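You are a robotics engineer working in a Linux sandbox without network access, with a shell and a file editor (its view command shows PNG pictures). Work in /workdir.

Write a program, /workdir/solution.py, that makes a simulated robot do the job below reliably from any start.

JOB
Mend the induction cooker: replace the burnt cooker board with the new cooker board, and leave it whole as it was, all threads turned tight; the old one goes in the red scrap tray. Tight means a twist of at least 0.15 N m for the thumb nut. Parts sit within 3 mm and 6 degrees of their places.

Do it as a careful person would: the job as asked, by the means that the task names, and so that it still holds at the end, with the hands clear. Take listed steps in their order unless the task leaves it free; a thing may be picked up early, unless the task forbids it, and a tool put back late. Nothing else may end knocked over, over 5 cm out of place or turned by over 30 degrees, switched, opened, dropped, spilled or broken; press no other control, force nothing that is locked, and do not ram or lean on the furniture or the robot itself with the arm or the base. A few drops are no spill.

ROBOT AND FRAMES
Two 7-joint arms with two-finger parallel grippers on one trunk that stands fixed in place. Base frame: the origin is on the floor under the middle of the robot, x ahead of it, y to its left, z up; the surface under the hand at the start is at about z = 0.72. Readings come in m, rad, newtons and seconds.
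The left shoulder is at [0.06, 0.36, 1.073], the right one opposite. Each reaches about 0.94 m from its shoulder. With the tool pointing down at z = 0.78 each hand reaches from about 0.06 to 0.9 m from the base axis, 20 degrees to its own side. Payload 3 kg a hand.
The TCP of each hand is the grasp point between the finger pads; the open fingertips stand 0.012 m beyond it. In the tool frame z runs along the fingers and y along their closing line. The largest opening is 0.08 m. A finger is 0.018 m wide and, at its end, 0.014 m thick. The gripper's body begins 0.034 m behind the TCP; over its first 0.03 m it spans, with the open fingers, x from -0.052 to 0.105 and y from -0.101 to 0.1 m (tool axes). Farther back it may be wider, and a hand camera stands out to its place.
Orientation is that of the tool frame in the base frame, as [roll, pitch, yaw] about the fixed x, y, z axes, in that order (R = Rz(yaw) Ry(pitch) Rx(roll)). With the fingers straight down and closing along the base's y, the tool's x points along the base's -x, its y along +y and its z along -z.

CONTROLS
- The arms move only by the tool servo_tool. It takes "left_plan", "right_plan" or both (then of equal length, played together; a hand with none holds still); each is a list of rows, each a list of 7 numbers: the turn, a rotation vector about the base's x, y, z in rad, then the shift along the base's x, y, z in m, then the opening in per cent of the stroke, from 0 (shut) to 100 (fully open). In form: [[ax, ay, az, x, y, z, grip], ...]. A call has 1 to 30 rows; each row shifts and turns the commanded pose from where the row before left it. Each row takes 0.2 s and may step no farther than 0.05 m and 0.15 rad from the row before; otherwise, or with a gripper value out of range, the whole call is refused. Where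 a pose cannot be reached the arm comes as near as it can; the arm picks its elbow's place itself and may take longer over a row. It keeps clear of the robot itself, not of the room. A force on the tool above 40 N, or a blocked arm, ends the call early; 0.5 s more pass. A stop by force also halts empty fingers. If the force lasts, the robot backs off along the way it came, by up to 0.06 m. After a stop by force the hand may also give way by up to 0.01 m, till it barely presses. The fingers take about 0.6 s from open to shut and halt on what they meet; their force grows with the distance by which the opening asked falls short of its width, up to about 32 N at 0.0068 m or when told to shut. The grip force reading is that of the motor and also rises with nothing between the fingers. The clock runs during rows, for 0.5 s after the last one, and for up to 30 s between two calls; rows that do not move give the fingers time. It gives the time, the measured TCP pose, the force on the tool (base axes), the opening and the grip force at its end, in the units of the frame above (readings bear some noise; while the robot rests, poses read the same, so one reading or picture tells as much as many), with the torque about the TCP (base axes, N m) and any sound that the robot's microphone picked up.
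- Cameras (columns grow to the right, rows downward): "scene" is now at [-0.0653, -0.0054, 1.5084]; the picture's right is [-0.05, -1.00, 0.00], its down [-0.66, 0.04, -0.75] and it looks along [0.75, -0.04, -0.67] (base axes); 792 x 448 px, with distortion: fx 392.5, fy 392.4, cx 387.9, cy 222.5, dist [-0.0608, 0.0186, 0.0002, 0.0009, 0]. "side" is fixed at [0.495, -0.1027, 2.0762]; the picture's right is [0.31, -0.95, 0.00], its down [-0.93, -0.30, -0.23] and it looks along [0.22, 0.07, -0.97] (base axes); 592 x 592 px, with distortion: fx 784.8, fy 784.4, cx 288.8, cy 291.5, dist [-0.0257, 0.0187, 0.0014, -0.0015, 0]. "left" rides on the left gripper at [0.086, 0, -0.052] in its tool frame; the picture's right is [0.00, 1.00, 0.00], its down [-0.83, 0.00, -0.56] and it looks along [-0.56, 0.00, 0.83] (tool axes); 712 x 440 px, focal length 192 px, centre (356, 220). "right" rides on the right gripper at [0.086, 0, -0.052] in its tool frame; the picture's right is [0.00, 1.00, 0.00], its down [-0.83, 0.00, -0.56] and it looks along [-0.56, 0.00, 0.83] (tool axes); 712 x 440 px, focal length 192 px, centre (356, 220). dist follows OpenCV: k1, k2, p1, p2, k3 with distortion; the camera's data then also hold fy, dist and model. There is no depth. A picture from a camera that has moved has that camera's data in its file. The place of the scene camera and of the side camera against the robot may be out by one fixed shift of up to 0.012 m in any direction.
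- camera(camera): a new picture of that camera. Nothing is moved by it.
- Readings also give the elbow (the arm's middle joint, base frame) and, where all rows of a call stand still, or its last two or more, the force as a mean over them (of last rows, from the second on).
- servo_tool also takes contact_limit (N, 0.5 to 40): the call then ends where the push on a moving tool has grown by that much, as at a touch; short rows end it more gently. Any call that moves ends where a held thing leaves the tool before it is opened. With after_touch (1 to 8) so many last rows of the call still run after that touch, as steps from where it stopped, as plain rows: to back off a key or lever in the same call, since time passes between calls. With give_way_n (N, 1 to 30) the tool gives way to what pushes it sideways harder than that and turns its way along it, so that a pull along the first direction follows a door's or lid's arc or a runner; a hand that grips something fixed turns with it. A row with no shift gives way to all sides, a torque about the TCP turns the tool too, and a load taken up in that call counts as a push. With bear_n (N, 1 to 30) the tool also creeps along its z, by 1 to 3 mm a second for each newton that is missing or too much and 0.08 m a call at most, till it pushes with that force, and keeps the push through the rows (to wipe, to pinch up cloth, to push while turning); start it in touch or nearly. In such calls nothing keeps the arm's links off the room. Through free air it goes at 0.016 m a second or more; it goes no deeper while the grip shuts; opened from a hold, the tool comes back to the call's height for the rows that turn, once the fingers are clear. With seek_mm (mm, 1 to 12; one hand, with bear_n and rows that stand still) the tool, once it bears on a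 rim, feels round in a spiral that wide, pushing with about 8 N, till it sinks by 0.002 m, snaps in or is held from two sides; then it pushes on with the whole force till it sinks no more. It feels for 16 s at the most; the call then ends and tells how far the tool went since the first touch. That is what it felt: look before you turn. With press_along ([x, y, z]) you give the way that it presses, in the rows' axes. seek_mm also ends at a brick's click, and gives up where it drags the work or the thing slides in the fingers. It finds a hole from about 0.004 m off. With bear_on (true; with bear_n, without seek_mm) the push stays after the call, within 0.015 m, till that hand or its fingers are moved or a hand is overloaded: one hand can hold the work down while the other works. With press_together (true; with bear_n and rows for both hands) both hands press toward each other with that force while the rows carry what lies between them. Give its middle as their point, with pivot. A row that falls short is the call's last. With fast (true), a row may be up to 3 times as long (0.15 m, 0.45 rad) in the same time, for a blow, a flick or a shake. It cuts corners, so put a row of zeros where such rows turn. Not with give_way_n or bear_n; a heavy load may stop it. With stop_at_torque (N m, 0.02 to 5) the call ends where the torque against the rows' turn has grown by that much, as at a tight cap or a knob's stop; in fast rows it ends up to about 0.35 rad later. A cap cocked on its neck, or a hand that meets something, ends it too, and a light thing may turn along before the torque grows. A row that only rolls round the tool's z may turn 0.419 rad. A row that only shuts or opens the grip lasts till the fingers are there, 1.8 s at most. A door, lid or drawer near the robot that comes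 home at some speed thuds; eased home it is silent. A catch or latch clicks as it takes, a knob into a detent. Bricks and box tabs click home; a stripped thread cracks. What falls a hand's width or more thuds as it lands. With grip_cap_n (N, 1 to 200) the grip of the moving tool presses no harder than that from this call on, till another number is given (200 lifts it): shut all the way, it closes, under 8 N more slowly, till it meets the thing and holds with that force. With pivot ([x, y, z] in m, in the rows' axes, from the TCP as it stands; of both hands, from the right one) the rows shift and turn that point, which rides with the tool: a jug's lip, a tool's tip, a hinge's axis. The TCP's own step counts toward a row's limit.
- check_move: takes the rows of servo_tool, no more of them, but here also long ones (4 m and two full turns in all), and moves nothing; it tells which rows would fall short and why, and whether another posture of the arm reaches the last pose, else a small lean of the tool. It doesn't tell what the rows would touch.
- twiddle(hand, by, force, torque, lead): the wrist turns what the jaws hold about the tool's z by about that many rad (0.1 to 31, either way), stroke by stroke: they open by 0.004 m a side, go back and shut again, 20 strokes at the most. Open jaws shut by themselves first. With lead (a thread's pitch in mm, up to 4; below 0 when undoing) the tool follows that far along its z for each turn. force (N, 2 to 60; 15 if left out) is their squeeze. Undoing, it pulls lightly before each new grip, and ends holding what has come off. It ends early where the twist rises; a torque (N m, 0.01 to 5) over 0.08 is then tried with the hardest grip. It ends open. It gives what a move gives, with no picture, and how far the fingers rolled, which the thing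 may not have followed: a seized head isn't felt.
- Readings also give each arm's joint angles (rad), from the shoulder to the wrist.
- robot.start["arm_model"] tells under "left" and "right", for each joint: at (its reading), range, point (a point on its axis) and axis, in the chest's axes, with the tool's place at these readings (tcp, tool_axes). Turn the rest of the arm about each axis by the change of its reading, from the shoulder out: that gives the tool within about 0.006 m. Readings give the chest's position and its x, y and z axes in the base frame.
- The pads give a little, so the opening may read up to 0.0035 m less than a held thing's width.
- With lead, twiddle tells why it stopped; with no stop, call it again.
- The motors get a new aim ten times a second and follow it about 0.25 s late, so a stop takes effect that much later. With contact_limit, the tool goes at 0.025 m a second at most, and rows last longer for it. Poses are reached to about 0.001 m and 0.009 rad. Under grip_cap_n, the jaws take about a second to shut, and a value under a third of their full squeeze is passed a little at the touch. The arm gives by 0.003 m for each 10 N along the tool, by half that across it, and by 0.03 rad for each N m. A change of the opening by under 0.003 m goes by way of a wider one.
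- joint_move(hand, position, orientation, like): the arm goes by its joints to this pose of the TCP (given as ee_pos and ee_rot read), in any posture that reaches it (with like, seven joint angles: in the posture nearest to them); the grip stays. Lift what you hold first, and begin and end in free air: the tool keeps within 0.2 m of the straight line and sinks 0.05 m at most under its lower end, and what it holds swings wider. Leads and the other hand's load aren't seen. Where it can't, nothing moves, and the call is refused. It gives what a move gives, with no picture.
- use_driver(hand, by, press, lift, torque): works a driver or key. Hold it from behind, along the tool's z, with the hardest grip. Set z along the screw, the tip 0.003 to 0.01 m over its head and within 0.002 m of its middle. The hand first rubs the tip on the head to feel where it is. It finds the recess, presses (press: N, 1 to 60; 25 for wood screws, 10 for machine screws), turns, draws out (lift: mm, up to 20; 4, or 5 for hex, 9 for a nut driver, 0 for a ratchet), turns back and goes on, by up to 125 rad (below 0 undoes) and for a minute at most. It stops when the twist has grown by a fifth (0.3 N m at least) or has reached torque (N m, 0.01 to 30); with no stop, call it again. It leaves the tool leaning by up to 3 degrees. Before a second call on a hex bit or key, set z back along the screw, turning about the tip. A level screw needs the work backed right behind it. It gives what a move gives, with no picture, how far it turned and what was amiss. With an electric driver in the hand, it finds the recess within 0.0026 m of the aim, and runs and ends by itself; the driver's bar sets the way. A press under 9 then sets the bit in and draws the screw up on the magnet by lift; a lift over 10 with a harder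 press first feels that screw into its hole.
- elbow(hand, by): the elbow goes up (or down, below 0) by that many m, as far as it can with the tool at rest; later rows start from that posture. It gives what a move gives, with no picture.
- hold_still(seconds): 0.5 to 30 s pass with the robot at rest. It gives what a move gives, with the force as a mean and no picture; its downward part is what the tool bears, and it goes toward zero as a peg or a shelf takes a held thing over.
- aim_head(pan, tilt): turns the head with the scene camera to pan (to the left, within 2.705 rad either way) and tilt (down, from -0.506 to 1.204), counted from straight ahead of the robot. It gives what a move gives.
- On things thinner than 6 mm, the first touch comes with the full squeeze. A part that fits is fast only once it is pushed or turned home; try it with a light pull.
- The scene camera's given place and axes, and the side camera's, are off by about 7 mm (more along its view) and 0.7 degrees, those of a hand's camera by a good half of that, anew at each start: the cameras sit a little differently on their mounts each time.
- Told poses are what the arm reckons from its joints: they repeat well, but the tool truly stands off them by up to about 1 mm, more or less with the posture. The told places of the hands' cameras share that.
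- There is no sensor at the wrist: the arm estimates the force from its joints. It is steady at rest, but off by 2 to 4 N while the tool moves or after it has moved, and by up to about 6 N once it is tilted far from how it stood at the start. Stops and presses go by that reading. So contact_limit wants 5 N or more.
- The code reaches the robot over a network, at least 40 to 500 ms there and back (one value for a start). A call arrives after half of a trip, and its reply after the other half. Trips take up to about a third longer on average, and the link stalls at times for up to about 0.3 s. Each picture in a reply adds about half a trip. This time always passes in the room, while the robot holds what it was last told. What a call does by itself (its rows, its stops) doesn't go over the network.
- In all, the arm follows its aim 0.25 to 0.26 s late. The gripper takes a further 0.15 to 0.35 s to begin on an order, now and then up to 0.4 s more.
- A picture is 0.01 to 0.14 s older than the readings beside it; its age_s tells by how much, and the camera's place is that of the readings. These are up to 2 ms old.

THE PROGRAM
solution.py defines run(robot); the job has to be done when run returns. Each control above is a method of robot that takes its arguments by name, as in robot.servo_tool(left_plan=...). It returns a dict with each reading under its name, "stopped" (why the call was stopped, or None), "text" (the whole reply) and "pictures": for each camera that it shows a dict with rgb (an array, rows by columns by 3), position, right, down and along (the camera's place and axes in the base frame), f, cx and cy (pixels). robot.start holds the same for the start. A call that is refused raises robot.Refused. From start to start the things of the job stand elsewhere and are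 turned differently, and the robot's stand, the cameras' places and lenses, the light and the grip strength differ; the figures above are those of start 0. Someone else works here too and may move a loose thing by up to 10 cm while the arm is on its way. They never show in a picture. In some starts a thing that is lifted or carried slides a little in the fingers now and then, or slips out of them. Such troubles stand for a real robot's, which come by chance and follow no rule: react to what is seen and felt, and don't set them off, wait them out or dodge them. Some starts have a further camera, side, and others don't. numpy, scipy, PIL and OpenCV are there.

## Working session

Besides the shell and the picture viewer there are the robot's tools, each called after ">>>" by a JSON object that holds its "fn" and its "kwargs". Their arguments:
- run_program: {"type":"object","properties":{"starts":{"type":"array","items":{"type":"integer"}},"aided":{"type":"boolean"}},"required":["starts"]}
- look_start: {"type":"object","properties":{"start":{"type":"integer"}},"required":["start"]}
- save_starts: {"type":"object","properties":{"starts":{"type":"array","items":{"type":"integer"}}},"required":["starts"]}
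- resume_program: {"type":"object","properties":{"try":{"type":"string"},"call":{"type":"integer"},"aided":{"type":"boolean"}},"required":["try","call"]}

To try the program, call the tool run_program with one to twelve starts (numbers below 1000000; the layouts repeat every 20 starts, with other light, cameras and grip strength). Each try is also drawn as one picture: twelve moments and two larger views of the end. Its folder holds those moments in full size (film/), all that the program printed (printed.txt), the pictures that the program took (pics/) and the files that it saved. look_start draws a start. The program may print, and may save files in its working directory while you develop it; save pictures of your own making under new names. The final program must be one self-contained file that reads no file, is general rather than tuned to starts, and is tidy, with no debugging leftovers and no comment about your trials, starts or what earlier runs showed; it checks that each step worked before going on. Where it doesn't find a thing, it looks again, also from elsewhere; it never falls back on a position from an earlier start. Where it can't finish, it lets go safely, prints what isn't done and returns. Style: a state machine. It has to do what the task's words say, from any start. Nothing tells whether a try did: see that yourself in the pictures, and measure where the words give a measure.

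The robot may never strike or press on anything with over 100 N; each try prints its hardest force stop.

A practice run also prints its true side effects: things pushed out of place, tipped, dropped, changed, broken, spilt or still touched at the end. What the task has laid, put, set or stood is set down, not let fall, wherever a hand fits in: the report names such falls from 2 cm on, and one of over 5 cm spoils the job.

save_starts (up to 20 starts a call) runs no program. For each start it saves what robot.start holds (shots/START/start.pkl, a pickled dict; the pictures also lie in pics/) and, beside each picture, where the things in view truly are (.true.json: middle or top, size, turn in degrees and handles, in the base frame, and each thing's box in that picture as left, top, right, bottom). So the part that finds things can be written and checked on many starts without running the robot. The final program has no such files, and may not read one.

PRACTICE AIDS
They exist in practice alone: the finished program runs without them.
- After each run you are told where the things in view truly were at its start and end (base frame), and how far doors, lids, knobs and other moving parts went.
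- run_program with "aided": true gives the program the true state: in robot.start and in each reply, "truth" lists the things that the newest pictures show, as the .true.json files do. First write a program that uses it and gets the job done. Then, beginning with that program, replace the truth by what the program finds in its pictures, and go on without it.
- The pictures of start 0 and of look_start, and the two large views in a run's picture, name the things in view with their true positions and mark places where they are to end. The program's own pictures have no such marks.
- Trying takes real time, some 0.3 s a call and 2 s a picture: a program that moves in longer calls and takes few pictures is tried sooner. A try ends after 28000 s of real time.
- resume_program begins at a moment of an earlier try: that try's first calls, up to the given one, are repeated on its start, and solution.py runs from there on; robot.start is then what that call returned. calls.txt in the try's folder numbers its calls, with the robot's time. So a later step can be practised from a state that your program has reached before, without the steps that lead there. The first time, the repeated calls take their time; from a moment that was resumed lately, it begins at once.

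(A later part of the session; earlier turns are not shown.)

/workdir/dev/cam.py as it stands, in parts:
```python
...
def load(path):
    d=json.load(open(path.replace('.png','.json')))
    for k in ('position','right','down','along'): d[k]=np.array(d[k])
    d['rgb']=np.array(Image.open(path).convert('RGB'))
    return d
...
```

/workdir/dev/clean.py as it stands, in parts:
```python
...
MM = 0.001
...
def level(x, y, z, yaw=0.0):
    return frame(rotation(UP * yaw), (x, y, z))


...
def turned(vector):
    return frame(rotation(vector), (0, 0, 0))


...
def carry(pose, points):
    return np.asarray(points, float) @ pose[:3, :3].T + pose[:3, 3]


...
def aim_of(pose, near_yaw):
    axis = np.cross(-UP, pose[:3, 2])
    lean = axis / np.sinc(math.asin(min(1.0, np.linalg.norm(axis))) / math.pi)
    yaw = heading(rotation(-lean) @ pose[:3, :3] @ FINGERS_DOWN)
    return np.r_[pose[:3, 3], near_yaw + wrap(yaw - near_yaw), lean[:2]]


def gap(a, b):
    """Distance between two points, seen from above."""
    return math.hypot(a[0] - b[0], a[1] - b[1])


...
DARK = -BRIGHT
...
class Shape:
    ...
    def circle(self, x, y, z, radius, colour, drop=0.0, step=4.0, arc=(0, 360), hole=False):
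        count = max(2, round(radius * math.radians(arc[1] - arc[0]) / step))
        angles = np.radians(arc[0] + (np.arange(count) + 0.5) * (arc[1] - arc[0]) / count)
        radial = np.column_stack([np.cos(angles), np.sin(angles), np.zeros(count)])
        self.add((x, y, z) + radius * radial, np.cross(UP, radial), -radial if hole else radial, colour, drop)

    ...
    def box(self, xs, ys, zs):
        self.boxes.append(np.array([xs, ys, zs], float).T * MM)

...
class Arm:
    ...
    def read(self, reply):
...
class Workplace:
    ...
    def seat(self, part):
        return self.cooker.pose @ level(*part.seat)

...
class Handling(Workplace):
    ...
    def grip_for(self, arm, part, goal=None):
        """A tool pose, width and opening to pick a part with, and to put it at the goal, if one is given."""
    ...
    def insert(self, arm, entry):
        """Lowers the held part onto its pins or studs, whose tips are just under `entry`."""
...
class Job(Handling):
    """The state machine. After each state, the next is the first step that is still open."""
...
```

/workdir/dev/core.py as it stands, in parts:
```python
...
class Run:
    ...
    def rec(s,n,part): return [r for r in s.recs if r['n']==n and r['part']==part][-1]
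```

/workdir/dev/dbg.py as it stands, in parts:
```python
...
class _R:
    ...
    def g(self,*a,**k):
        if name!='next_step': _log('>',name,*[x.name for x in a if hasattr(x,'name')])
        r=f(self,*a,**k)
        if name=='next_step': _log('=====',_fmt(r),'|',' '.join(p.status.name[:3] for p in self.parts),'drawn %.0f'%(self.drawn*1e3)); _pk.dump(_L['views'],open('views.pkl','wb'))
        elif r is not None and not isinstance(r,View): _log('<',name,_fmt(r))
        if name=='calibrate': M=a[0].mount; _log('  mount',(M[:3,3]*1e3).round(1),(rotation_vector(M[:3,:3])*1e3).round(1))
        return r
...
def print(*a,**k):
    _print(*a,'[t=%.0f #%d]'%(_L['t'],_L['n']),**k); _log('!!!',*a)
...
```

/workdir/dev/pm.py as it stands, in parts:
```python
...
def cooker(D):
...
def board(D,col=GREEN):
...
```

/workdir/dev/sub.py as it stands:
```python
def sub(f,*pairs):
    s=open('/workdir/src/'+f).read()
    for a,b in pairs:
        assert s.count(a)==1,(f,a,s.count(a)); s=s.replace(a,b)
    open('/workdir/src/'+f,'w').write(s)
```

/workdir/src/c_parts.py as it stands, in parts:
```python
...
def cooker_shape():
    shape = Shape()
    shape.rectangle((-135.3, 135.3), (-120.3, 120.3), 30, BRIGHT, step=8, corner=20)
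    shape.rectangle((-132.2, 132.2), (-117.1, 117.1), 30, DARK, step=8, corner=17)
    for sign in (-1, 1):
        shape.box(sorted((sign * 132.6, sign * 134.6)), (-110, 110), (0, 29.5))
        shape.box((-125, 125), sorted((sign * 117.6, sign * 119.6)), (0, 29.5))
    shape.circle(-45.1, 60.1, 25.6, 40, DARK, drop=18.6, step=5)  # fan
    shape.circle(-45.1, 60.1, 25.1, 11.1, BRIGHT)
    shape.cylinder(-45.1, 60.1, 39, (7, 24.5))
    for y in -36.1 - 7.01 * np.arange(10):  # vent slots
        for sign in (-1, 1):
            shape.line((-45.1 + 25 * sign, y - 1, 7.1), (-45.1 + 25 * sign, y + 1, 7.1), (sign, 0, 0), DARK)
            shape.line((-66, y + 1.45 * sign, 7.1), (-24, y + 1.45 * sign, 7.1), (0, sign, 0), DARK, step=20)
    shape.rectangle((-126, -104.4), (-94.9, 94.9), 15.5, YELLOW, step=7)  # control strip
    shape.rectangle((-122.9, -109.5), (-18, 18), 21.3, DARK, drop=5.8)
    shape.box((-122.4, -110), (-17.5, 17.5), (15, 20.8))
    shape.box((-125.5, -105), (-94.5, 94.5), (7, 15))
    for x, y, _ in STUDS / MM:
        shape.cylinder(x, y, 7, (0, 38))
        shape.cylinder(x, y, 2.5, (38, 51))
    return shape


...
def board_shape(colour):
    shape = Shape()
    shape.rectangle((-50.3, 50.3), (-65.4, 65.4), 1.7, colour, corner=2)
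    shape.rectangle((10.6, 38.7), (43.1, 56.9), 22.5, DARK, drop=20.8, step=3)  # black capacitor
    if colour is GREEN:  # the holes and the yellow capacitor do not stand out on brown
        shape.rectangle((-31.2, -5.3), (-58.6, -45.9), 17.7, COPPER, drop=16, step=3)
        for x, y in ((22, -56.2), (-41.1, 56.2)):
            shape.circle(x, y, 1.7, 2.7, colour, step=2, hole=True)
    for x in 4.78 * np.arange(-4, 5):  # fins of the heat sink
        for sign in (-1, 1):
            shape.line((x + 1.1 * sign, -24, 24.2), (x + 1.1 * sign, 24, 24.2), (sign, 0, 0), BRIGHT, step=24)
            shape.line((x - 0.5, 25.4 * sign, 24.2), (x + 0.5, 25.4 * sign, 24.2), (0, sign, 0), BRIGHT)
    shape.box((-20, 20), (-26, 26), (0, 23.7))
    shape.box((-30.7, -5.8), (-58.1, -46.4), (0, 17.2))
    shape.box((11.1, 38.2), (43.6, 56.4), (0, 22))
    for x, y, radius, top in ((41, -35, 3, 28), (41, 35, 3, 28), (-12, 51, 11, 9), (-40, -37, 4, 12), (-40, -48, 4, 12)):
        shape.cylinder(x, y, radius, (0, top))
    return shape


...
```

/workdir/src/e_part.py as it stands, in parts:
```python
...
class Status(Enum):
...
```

View /workdir/pics/t.png

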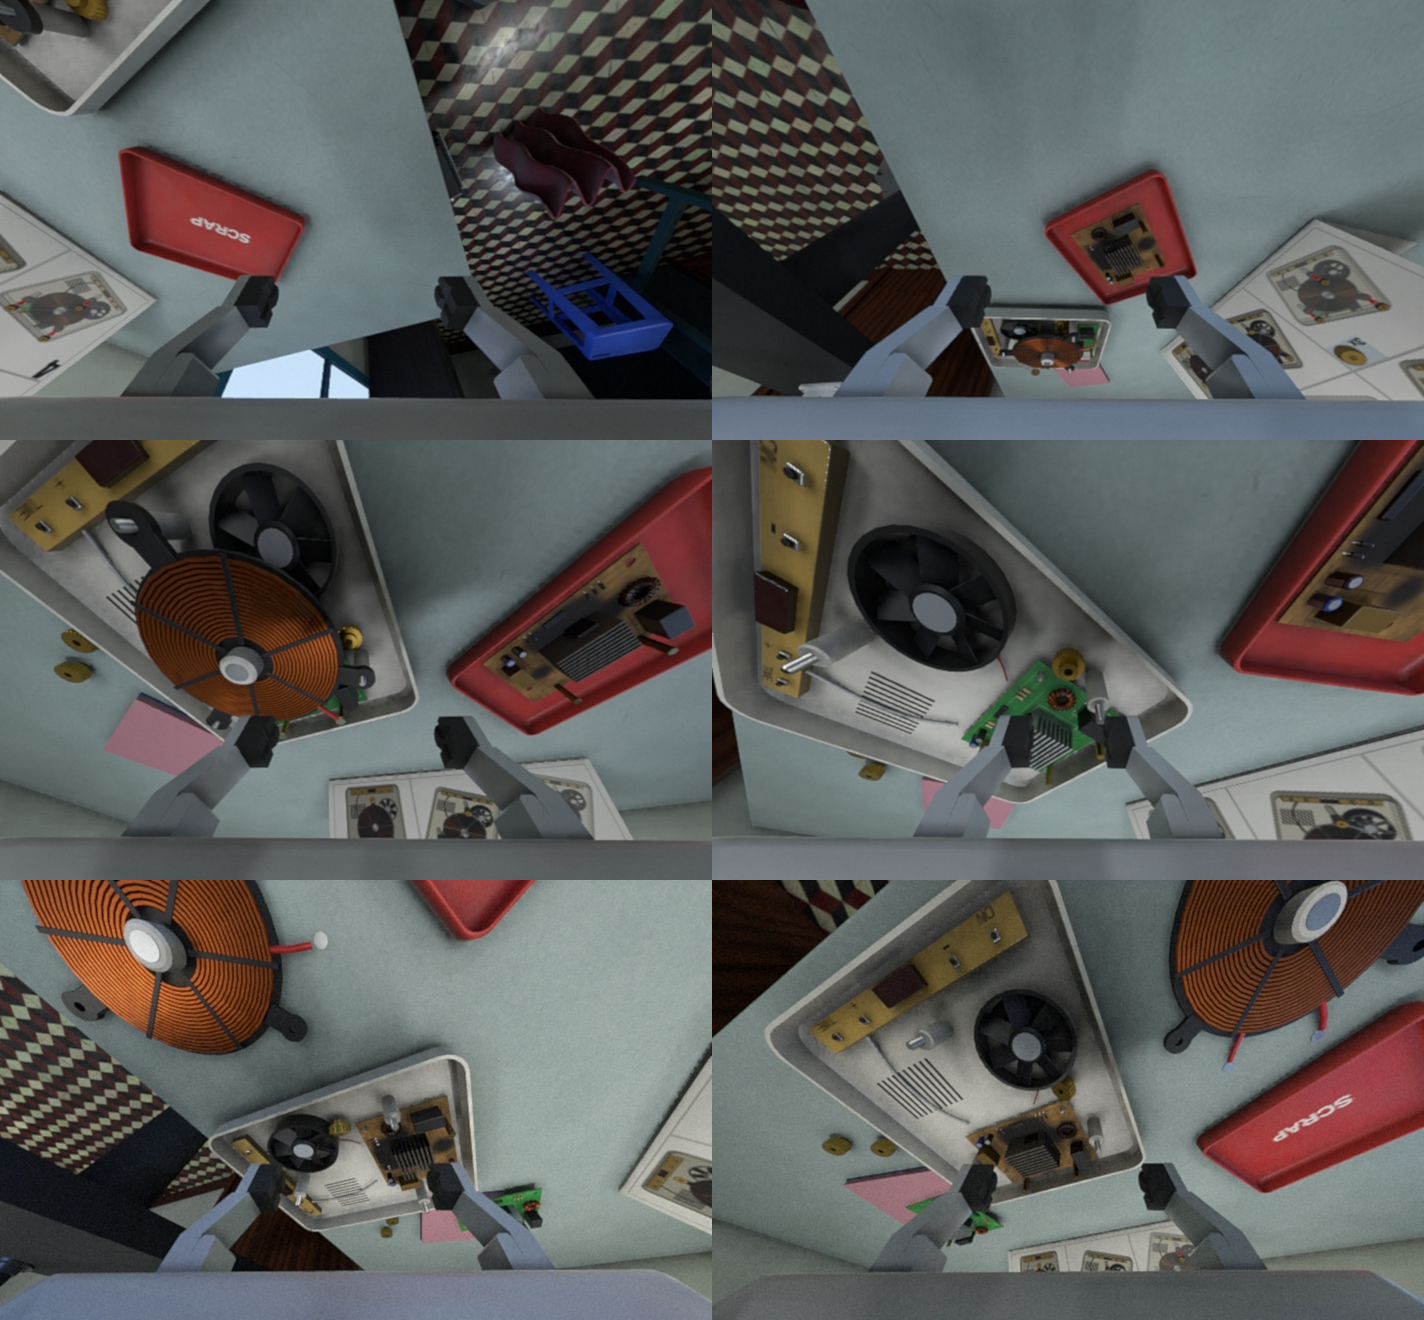

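```bash
cd /workdir && awk '/#50[3-9] /{f=1} /#561 /{f=0} f' runs/022_start70/dbg.txt | grep  'left thumb\|=====\|grip_for\|stopped' | cut -c1-170 | head -40; echo; awk '/DROP left/{f=1} /#326 /{f=0} f' runs/022_start74/dbg.txt | grep  'see left thumb\|=====\|< grip_for\|stopped' | cut -c1-170 | head -60
```

```text
1188.5 #503   see left thumb nut True (711.9 91.6 745.9 y-57.2 t159.5) 0.68/0.55 [499, 501, 503] true(715 85 727 y138 t180)
1188.5 #503 !!! While trying to find the left thumb nut: the cooker is not where it was
1188.5 #503 ===== FIND left thumb nut | LOO LOO MOU SCR MOU LOO LOO LOS drawn 68
1188.5 #503 > locate left left thumb nut
1198.7 #505   see left thumb nut False None 0.00/0.77 [] true(715 85 727 y138 t180)
1205.0 #510   see left thumb nut True (716.5 91.7 725.6 y-102.2 t24.7) 0.58/0.55 [505, 510] true(715 85 727 y138 t180)
1205.0 #510 ===== RETRIEVE left thumb nut | LOO LOO MOU SCR MOU LOO LOO STR drawn 68
1212.2 #512 > free_spot left left thumb nut
1212.2 #512 > locate left left thumb nut
1215.3 #514   see left thumb nut True (716.2 91.9 725.8 y-102.1 t25.1) 0.54/0.50 [514] true(715 85 727 y138 t180)
1215.3 #514 > grip_for left left thumb nut
1215.3 #514 > pick left left thumb nut
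1215.3 #514 !!! While trying to lay the fallen left thumb nut aside: the left thumb nut lies where the fingers cannot get at it
1215.3 #514 ===== LIFT_OUT coil | LOO LOO MOU SCR MOU LOO LOO BUR drawn 68
1222.0 #518 > grip_for left coil
1222.0 #518 < grip_for (689.1 9.4 779.3 y42.5 t179.9) 0.0255 0.0395
1244.5 #530    . l 15 [648.3, 445.3, 741.2] F [-0.6, 0.2, -1.9] Tz -0.22 w 0.0256 stopped in row 11 (left hand): the force on the tool changed by as much as was asked; th
1250.0 #534 ===== FIND left thumb nut | LOO LOO MOU SCR LOO LOO LOO BUR drawn 68
1250.0 #534 > locate left left thumb nut
1252.9 #536   see left thumb nut False None 0.00/0.77 [] true(715 85 727 y138 t180)
1259.6 #541   see left thumb nut True (715.4 85.8 742.2 y-107.5 t179.3) 0.80/0.55 [536, 541] true(715 85 727 y138 t180)
1259.6 #541 ===== RETRIEVE left thumb nut | LOO LOO MOU SCR LOO LOO LOO STR drawn 68
1264.2 #543 > free_spot left left thumb nut
1264.2 #543 > locate left left thumb nut
1267.1 #545   see left thumb nut True (714.8 85.6 742.5 y-66.6 t179.1) 0.81/0.40 [545] true(715 85 727 y138 t180)
1267.1 #545 > grip_for left left thumb nut
1267.1 #545 < grip_for (713.0 87.3 738.7 y0.0 t180.0) 0.0210 0.0350
1267.1 #545 > pick left left thumb nut
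1269.7 #547   see left thumb nut True (714.9 85.9 742.2 y-84.9 t178.2) 0.86/0.40 [547] true(715 85 727 y138 t180)
1275.2 #549    . l 18 [712.6, 87.8, 744.9] F [0.1, -1.5, 1.6] Tz 0.0 w 0.0351 stopped in row 18 (left hand): the force on the tool changed by as much as was asked; the co
1275.2 #549 !!! While trying to lay the fallen left thumb nut aside: the hand met something on its way down
1279.0 #551 ===== RETRIEVE left thumb nut | LOO LOO MOU SCR LOO LOO LOO STR drawn 68
1281.8 #553 > free_spot left left thumb nut
1281.8 #553 > locate left left thumb nut
1284.8 #555   see left thumb nut True (714.7 86.2 742.3 y-95.1 t178.4) 0.83/0.40 [555] true(715 85 727 y138 t180)
1284.8 #555 > grip_for left left thumb nut
1284.8 #555 < grip_for (712.7 88.8 738.7 y0.0 t180.0) 0.0210 0.0350
1284.8 #555 > pick left left thumb nut
1287.4 #557   see left thumb nut True (715.0 86.0 742.1 y-97.2 t178.3) 0.85/0.40 [557] true(715 85 727 y138 t180)
1292.8 #559    . l 18 [713.5, 87.6, 744.7] F [-0.9, -0.9, 1.7] Tz -0.14 w 0.0353 stopped in row 18 (left hand): the force on the tool changed by as much as was asked; the

 447.0 #211 ===== FIND left thumb nut | LOO LOO LOO MOU MOU LOO LOO LOS drawn 71
 449.6 #213   see left thumb nut False None 0.00/0.77 [208] true(679 78 722 y50 t36)
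 453.3 #215   see left thumb nut False (777.3 36.7 743.2 y-178.8 t90.7) 0.52/0.55 [213, 215] true(679 78 722 y50 t36)
 463.9 #217   see left thumb nut False (774.0 -25.0 730.7 y0.1 t48.6) 0.52/0.55 [213, 215, 217] true(679 78 722 y50 t36)
 473.8 #219   see left thumb nut False None 0.00/0.77 [] true(679 78 722 y50 t36)
 477.6 #221   see left thumb nut False (1047.7 -142.7 746.7 y-179.5 t147.6) 0.37/0.55 [219, 221] true(679 78 722 y50 t36)
 488.2 #223   see left thumb nut False (880.5 -182.6 737.1 y154.1 t25.3) 0.44/0.55 [219, 221, 223] true(679 78 722 y50 t36)
 498.3 #225   see left thumb nut False None 0.00/0.77 [] true(679 78 722 y50 t36)
 502.1 #227   see left thumb nut False (788.0 -176.7 744.6 y-114.5 t91.8) 0.52/0.55 [225, 227] true(679 78 722 y50 t36)
 512.9 #229   see left thumb nut False (788.0 -176.7 744.6 y-114.5 t91.8) 0.52/0.55 [225, 227, 229] true(679 78 722 y50 t36)
 523.1 #231   see left thumb nut False None 0.00/0.77 [] true(679 78 722 y50 t36)
 527.0 #233   see left thumb nut False (781.6 -181.3 756.8 y170.4 t158.6) 0.50/0.55 [231, 233] true(679 78 722 y50 t36)
 536.1 #235   see left thumb nut False (781.6 -181.3 756.8 y170.4 t158.6) 0.50/0.55 [231, 233, 235] true(679 78 722 y50 t36)
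 544.1 #237   see left thumb nut False None 0.00/0.77 [] true(679 78 722 y50 t36)
 548.9 #240   see left thumb nut False (684.9 98.1 745.9 y-109.9 t88.7) 0.45/0.55 [237, 240] true(679 78 722 y50 t36)
 558.2 #242   see left thumb nut False (684.9 98.1 745.9 y-109.9 t88.7) 0.45/0.55 [237, 240, 242] true(679 78 722 y50 t36)
 568.2 #245   see left thumb nut False None 0.00/0.77 [] true(679 78 722 y50 t36)
 575.5 #250   see left thumb nut False (755.1 -42.7 738.3 y-89.8 t134.8) 0.54/0.55 [245, 250] true(679 78 722 y50 t36)
 586.0 #252   see left thumb nut False (755.1 -42.7 738.3 y-89.8 t134.8) 0.54/0.55 [245, 250, 252] true(679 78 722 y50 t36)
 597.5 #254   see left thumb nut False None 0.00/0.77 [] true(679 78 722 y50 t36)
 601.2 #256   see left thumb nut False (1046.5 -135.7 750.4 y168.3 t152.8) 0.39/0.55 [254, 256] true(679 78 722 y50 t36)
 611.5 #258   see left thumb nut False (760.9 -199.5 752.3 y0.8 t49.3) 0.44/0.55 [254, 256, 258] true(679 78 722 y50 t36)
 621.5 #260   see left thumb nut False None 0.00/0.77 [] true(679 78 722 y50 t36)
 626.2 #263   see left thumb nut False (777.8 14.1 737.4 y-91.0 t90.5) 0.49/0.55 [260, 263] true(679 78 722 y50 t36)
 636.0 #265   see left thumb nut False (777.8 14.1 737.4 y-91.0 t90.5) 0.49/0.55 [260, 263, 265] true(679 78 722 y50 t36)
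 636.0 #265 ===== LIFT_OUT coil | LOO LOO LOO MOU MOU LOO LOO BUR drawn 71
 648.3 #269 < grip_for (685.7 6.2 779.2 y-135.7 t179.9) 0.0255 0.0395
 663.7 #279 ===== FIND coil | LOO LOO LOO MOU LOS LOO LOO BUR drawn 71
 665.2 #281 ===== LIFT_OUT coil | LOO LOO LOO MOU STR LOO LOO BUR drawn 71
 673.7 #285 < grip_for (667.6 81.5 780.6 y14.3 t170.2) 0.0255 0.0395
 697.2 #297    . l 17 [633.4, 262.6, 741.4] F [-1.3, 0.5, -2.8] Tz 0.11 w 0.0256 stopped in row 14 (left hand): the force on the tool changed by as much as was asked; the
 702.3 #301 ===== FIND left thumb nut | LOO LOO LOO MOU LOO LOO LOO BUR drawn 71
 704.7 #303   see left thumb nut False None 0.00/0.77 [] true(679 78 722 y50 t36)
 708.5 #305   see left thumb nut True (679.6 80.3 728.8 y-102.4 t34.8) 0.60/0.55 [303, 305] true(679 78 722 y50 t36)
 708.5 #305 ===== RETRIEVE left thumb nut | LOO LOO LOO MOU LOO LOO LOO STR drawn 71
 720.2 #309   see left thumb nut True (679.4 81.3 728.9 y-102.1 t36.7) 0.78/0.40 [309] true(679 78 722 y50 t36)
 720.2 #309 ===== FIND left thumb nut | LOO LOO LOO MOU LOO LOO LOO LOS drawn 71
 721.6 #311   see left thumb nut False None 0.00/0.77 [] true(679 78 722 y50 t36)
 725.3 #313   see left thumb nut True (678.2 81.7 730.2 y-91.1 t39.3) 0.83/0.55 [311, 313] true(679 78 722 y50 t36)
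 725.3 #313 ===== RETRIEVE left thumb nut | LOO LOO LOO MOU LOO LOO LOO STR drawn 71
 733.2 #317   see left thumb nut True (678.5 82.0 730.3 y-91.1 t39.1) 0.82/0.40 [317] true(679 78 722 y50 t36)
 733.2 #317 ===== FIND left thumb nut | LOO LOO LOO MOU LOO LOO LOO LOS drawn 71
 734.6 #319   see left thumb nut False None 0.00/0.77 [] true(679 78 722 y50 t36)
 738.4 #321   see left thumb nut True (678.5 81.2 730.0 y-101.7 t36.1) 0.84/0.55 [319, 321] true(679 78 722 y50 t36)
 738.4 #321 ===== RETRIEVE left thumb nut | LOO LOO LOO MOU LOO LOO LOO STR drawn 71
 746.2 #325   see left thumb nut True (678.2 81.5 730.2 y-101.4 t37.1) 0.81/0.40 [325] true(679 78 722 y50 t36)
 746.2 #325 ===== FIND left thumb nut | LOO LOO LOO MOU LOO LOO LOO LOS drawn 71
```

```bash
cd /workdir; export OMP_NUM_THREADS=1; cat > /tmp/e.py <<'E'
import sys; sys.path.insert(0,'dev')
from sub import sub
sub('c_parts.py',
('''    shape.circle(-45.1, 60.1, 25.6, 40, DARK, drop=18.6, step=5)  # fan
''','''    shape.box((-128, 128), (-113, 113), (0, 6))
    shape.circle(-45.1, 60.1, 25.6, 40, DARK, drop=18.6, step=5)  # fan
'''),
('''    shape.box((-20, 20), (-26, 26), (0, 23.7))
''','''    shape.box((-49.5, 49.5), (-64.5, 64.5), (0, 1.2))
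    shape.box((-20, 20), (-26, 26), (0, 23.7))
'''))
E
python /tmp/e.py; cat > dev/griptest.py <<'E'
exec(open('/workdir/dev/core.py').read())
import time
class Rb:
    start=pickle.load(open('/workdir/shots/0/start.pkl','rb'))
j=Job(Rb()); j.cooker.pose=level(.675,.01,.72); j.cooker.status=Status.LOOSE
for p in (j.board,j.coil): p.pose=j.seat(p)
nut=j.nuts[0]; rng=np.random.default_rng(0); N=int(sys.argv[1]); res={}
full=[(j.cooker.shape,j.cooker.pose),(j.board.shape,j.board.pose)]
tops=np.vstack([carry(P,s.tops) for s,P in full]); tops=tops[tops[:,2]>.7285]
pts=[]
for kind,ang,z in (('up',0,7),('down',180,22),('side',90,18.3)):
    k=0; ok=[0,0]; t=time.time()
    while k<N:
        x,y=rng.uniform(-120,120),rng.uniform(-105,105)
        if math.hypot(x-12,y)<62: continue
        P=j.cooker.pose@level(x*MM,y*MM,z*MM,rng.uniform(-3,3))@turned((0,math.radians(ang),0)); m=carry(P,nut.middle)
        if np.linalg.norm(tops[:,:2]-m[:2],axis=1).min()<(.0113 if ang!=90 else .011): continue
        k+=1; nut.pose=P; nut.status=Status.STRAY; arm=min(j.arms,key=lambda a:gap(m,a.shoulder)); g=None
        j.board.status=Status.MOUNTED; g=j.grip_for(arm,nut); ok[0]+=g is not None
        if g is None: j.board.status=Status.LOST; g=j.grip_for(arm,nut); pts.append((kind,round(x),round(y),g is not None))
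        ok[1]+=g is not None
    print(kind,'with board',ok[0],'without',ok[1],'of',N,'%.0fs'%(time.time()-t),flush=True)
print([p[:3] for p in pts if not p[3]])
R=Run('022_start74'); r=R.rec(325,'left thumb nut'); j.cooker.pose=dict(r['others'])['cooker']; j.board.pose=j.seat(j.board); nut.pose=r['pose']
for s in (Status.MOUNTED,Status.LOST): j.board.status=s; g=j.grip_for(j.arms[1],nut); print(g and (aim_of(g[0],0).round(3),g[1:]))
R=Run('022_start70'); r=R.rec(557,'left thumb nut'); j.cooker.pose=dict(r['others'])['cooker']; j.board.pose=j.seat(j.board); nut.pose=r['pose']
for s in (Status.MOUNTED,Status.LOST): j.board.status=s; g=j.grip_for(j.arms[1],nut); print(g and (aim_of(g[0],0).round(3),g[1:]))
E
python dev/griptest.py 40
```

```text
Traceback (most recent call last):
  File "/workdir/dev/griptest.py", line 5, in <module>
    j=Job(Rb()); j.cooker.pose=level(.675,.01,.72); j.cooker.status=Status.LOOSE
  File "<string>", line 465, in __init__
AttributeError: 'Rb' object has no attribute 'Refused'
```

```bash
cd /workdir && wc -l src/*.py && cat dev/mk.sh && cat src/a_geometry.py src/b_*.py
```

```text
   85 src/a_geometry.py
   97 src/b_shape.py
  128 src/c_parts.py
  175 src/d_vision.py
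  314 src/e_part.py
  193 src/f_arm.py
  619 src/g_job.py
 1611 total
#!/bin/bash
cd /workdir; cat src/*.py > dev/clean.py
if [ "$1" = clean ]; then cp dev/clean.py solution.py; else cat dev/clean.py dev/dbg.py $1 > solution.py; fi
python -m py_compile solution.py && wc -l solution.py
import math
from collections import Counter
from contextlib import suppress
from enum import Enum
from functools import cached_property

import cv2
import numpy as np
from scipy import ndimage
from scipy.spatial.transform import Rotation

MM = 0.001
UP = np.array([0.0, 0.0, 1.0])
FINGERS_DOWN = np.diag([-1.0, 1.0, -1.0])


# ---------------------------------------------------------------- geometry

def rotation(vector):
    return cv2.Rodrigues(np.asarray(vector, float))[0]


def rotation_vector(matrix):
    return Rotation.from_matrix(matrix).as_rotvec()


def wrap(angle):
    return (angle + math.pi) % math.tau - math.pi


def frame(axes, origin):
    pose = np.eye(4)
    pose[:3, :3], pose[:3, 3] = axes, origin
    return pose


def level(x, y, z, yaw=0.0):
    return frame(rotation(UP * yaw), (x, y, z))


def nudged(pose, step):
    """The pose after a shift (first three numbers) and a turn about its own origin (last three)."""
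    return frame(rotation(step[3:6]) @ pose[:3, :3], pose[:3, 3] + step[:3])


def turned(vector):
    return frame(rotation(vector), (0, 0, 0))


def inverse(pose):
    return frame(pose[:3, :3].T, -pose[:3, :3].T @ pose[:3, 3])


def carry(pose, points):
    return np.asarray(points, float) @ pose[:3, :3].T + pose[:3, 3]


def heading(pose):
    return math.atan2(pose[1, 0] - pose[0, 1], pose[0, 0] + pose[1, 1])


def tilt(pose):
    return math.acos(np.clip(pose[2, 2], -1, 1))


def raised(pose, height):
    return level(0, 0, height) @ pose


def pose_of(aim):
    """The tool pose of an aim: x, y, z, a yaw that is not wrapped, and a lean about x and y."""
    return frame(rotation((aim[4], aim[5], 0)) @ rotation(UP * aim[3]) @ FINGERS_DOWN, aim[:3])


def aim_of(pose, near_yaw):
    axis = np.cross(-UP, pose[:3, 2])
    lean = axis / np.sinc(math.asin(min(1.0, np.linalg.norm(axis))) / math.pi)
    yaw = heading(rotation(-lean) @ pose[:3, :3] @ FINGERS_DOWN)
    return np.r_[pose[:3, 3], near_yaw + wrap(yaw - near_yaw), lean[:2]]


def gap(a, b):
    """Distance between two points, seen from above."""
    return math.hypot(a[0] - b[0], a[1] - b[1])


# ------------------------------------------------------------- part shapes

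BRASS = np.zeros(3)  # brass on the inner side, and any other shade on the outer
BRIGHT = np.array([0.33, 0.34, 0.33])
DARK = -BRIGHT
YELLOW = np.array([0.5, 0.5, -1.0])
GREEN = np.array([-0.6, 1.0, -0.4])
RED = np.array([1.0, -0.6, -0.4])
COPPER = np.array([1.0, 0.0, -1.0])
BROWN = np.array([-0.5, 0.9, -1.0])


def excess(inner, outer, colour):
    """How much more of each edge's colour there is on its inner side than on its outer."""
    step = inner - outer
    amount = np.einsum("...i,...i", step, np.float32(colour))
    if colour.any(-1).all():
        return amount
    brass = np.clip(((inner[..., 1] + 4.0) / (inner[..., 2] + 4.0) - 1.15) / 0.15, 0, 1)
    return np.where(colour.any(-1), amount, 0.6 * brass * np.sqrt(np.einsum("...i,...i", step, step)))


class Shape:
    """The edges by which a part is recognised and the blocks that it is made of.

    Sizes are given in mm. An edge's colour is what its inner side has more of.
    """

    def __init__(self):
        self.edges = np.zeros((0, 15))
        self.boxes, self.cylinders = [], []

    def add(self, points, along, outward, colour, drop=0.0):
        """Edge points; where the face below them is in view, the edge lies `drop` lower."""
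        points = np.asarray(points, float) * MM
        columns = (points, points - UP * drop * MM, along, outward, colour)
        self.edges = np.vstack([self.edges, np.hstack([np.broadcast_to(c, points.shape) for c in columns])])

    def line(self, start, end, outward, colour, drop=0.0, step=4.0):
        start, span = np.array(start, float), np.subtract(end, start)
        length = np.linalg.norm(span)
        count = max(1, round(length / step))
        self.add(start + np.outer(np.arange(count) + 0.5, span / count), span / length, outward, colour, drop)

    def circle(self, x, y, z, radius, colour, drop=0.0, step=4.0, arc=(0, 360), hole=False):
        count = max(2, round(radius * math.radians(arc[1] - arc[0]) / step))
        angles = np.radians(arc[0] + (np.arange(count) + 0.5) * (arc[1] - arc[0]) / count)
        radial = np.column_stack([np.cos(angles), np.sin(angles), np.zeros(count)])
        self.add((x, y, z) + radius * radial, np.cross(UP, radial), -radial if hole else radial, colour, drop)

    def rectangle(self, xs, ys, z, colour, drop=0.0, step=4.0, corner=1.0):
        for x, y, sign in zip(xs, ys, (-1, 1)):
            self.line((x, ys[0] + corner, z), (x, ys[1] - corner, z), (sign, 0, 0), colour, drop, step)
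            self.line((xs[0] + corner, y, z), (xs[1] - corner, y, z), (0, sign, 0), colour, drop, step)

    def box(self, xs, ys, zs):
        self.boxes.append(np.array([xs, ys, zs], float).T * MM)

    def cylinder(self, x, y, radius, zs):
        self.cylinders.append(np.array([x, y, radius, *zs], float) * MM)

    def include(self, other, offset):
        """Takes in another shape that stands `offset` metres from this one's origin."""
        self.edges = np.vstack([self.edges, other.edges + np.r_[offset, offset, np.zeros(9)]])
        self.boxes += [box + offset for box in other.boxes]
        self.cylinders += [cylinder + np.r_[offset[:2], 0, offset[2], offset[2]] for cylinder in other.cylinders]

    @cached_property
    def tops(self):
        """Points all over the tops of the blocks."""
        def spaced(low, high):
            return np.linspace(low, high, 2 + int((high - low) / (3 * MM)))

        points = [(x, y, high[2]) for low, high in self.boxes
                  for x in spaced(low[0], high[0]) for y in spaced(low[1], high[1])]
        points += [(x + ring * math.cos(angle), y + ring * math.sin(angle), top)
                   for x, y, radius, _, top in self.cylinders
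                   for ring in spaced(MM, radius) for angle in spaced(0, math.tau * ring) / ring]
        return np.array(points)

    def hides(self, points, eye):
        """Which of the points, in the part's frame, are behind one of its blocks."""
        start = np.ascontiguousarray(points.T)
        ray = eye[:, None] - start
        ray = np.where(np.abs(ray) < 1e-9, 1e-9, ray)
        nearest = 1.5 * MM / np.linalg.norm(ray, axis=0)
        spans = (np.reshape(self.boxes, (-1, 2, 3, 1)) - start) / ray
        by_box = np.maximum(spans.min(1).max(1), nearest) < np.minimum(spans.max(1).min(1), 1.0)
        x, y, radius, *zs = np.reshape(self.cylinders, (-1, 5)).T[..., None]
        spans = (np.array(zs) - start[2]) / ray[2]
        enter, leave = np.maximum(spans.min(0), nearest), np.minimum(spans.max(0), 1.0)
        x, y = x - start[0], y - start[1]
        closest = np.clip((x * ray[0] + y * ray[1]) / (ray[0] ** 2 + ray[1] ** 2), enter, leave)
        by_cylinder = (enter < leave) & (np.hypot(x - closest * ray[0], y - closest * ray[1]) < radius)
        return by_box.any(0) | by_cylinder.any(0)
```

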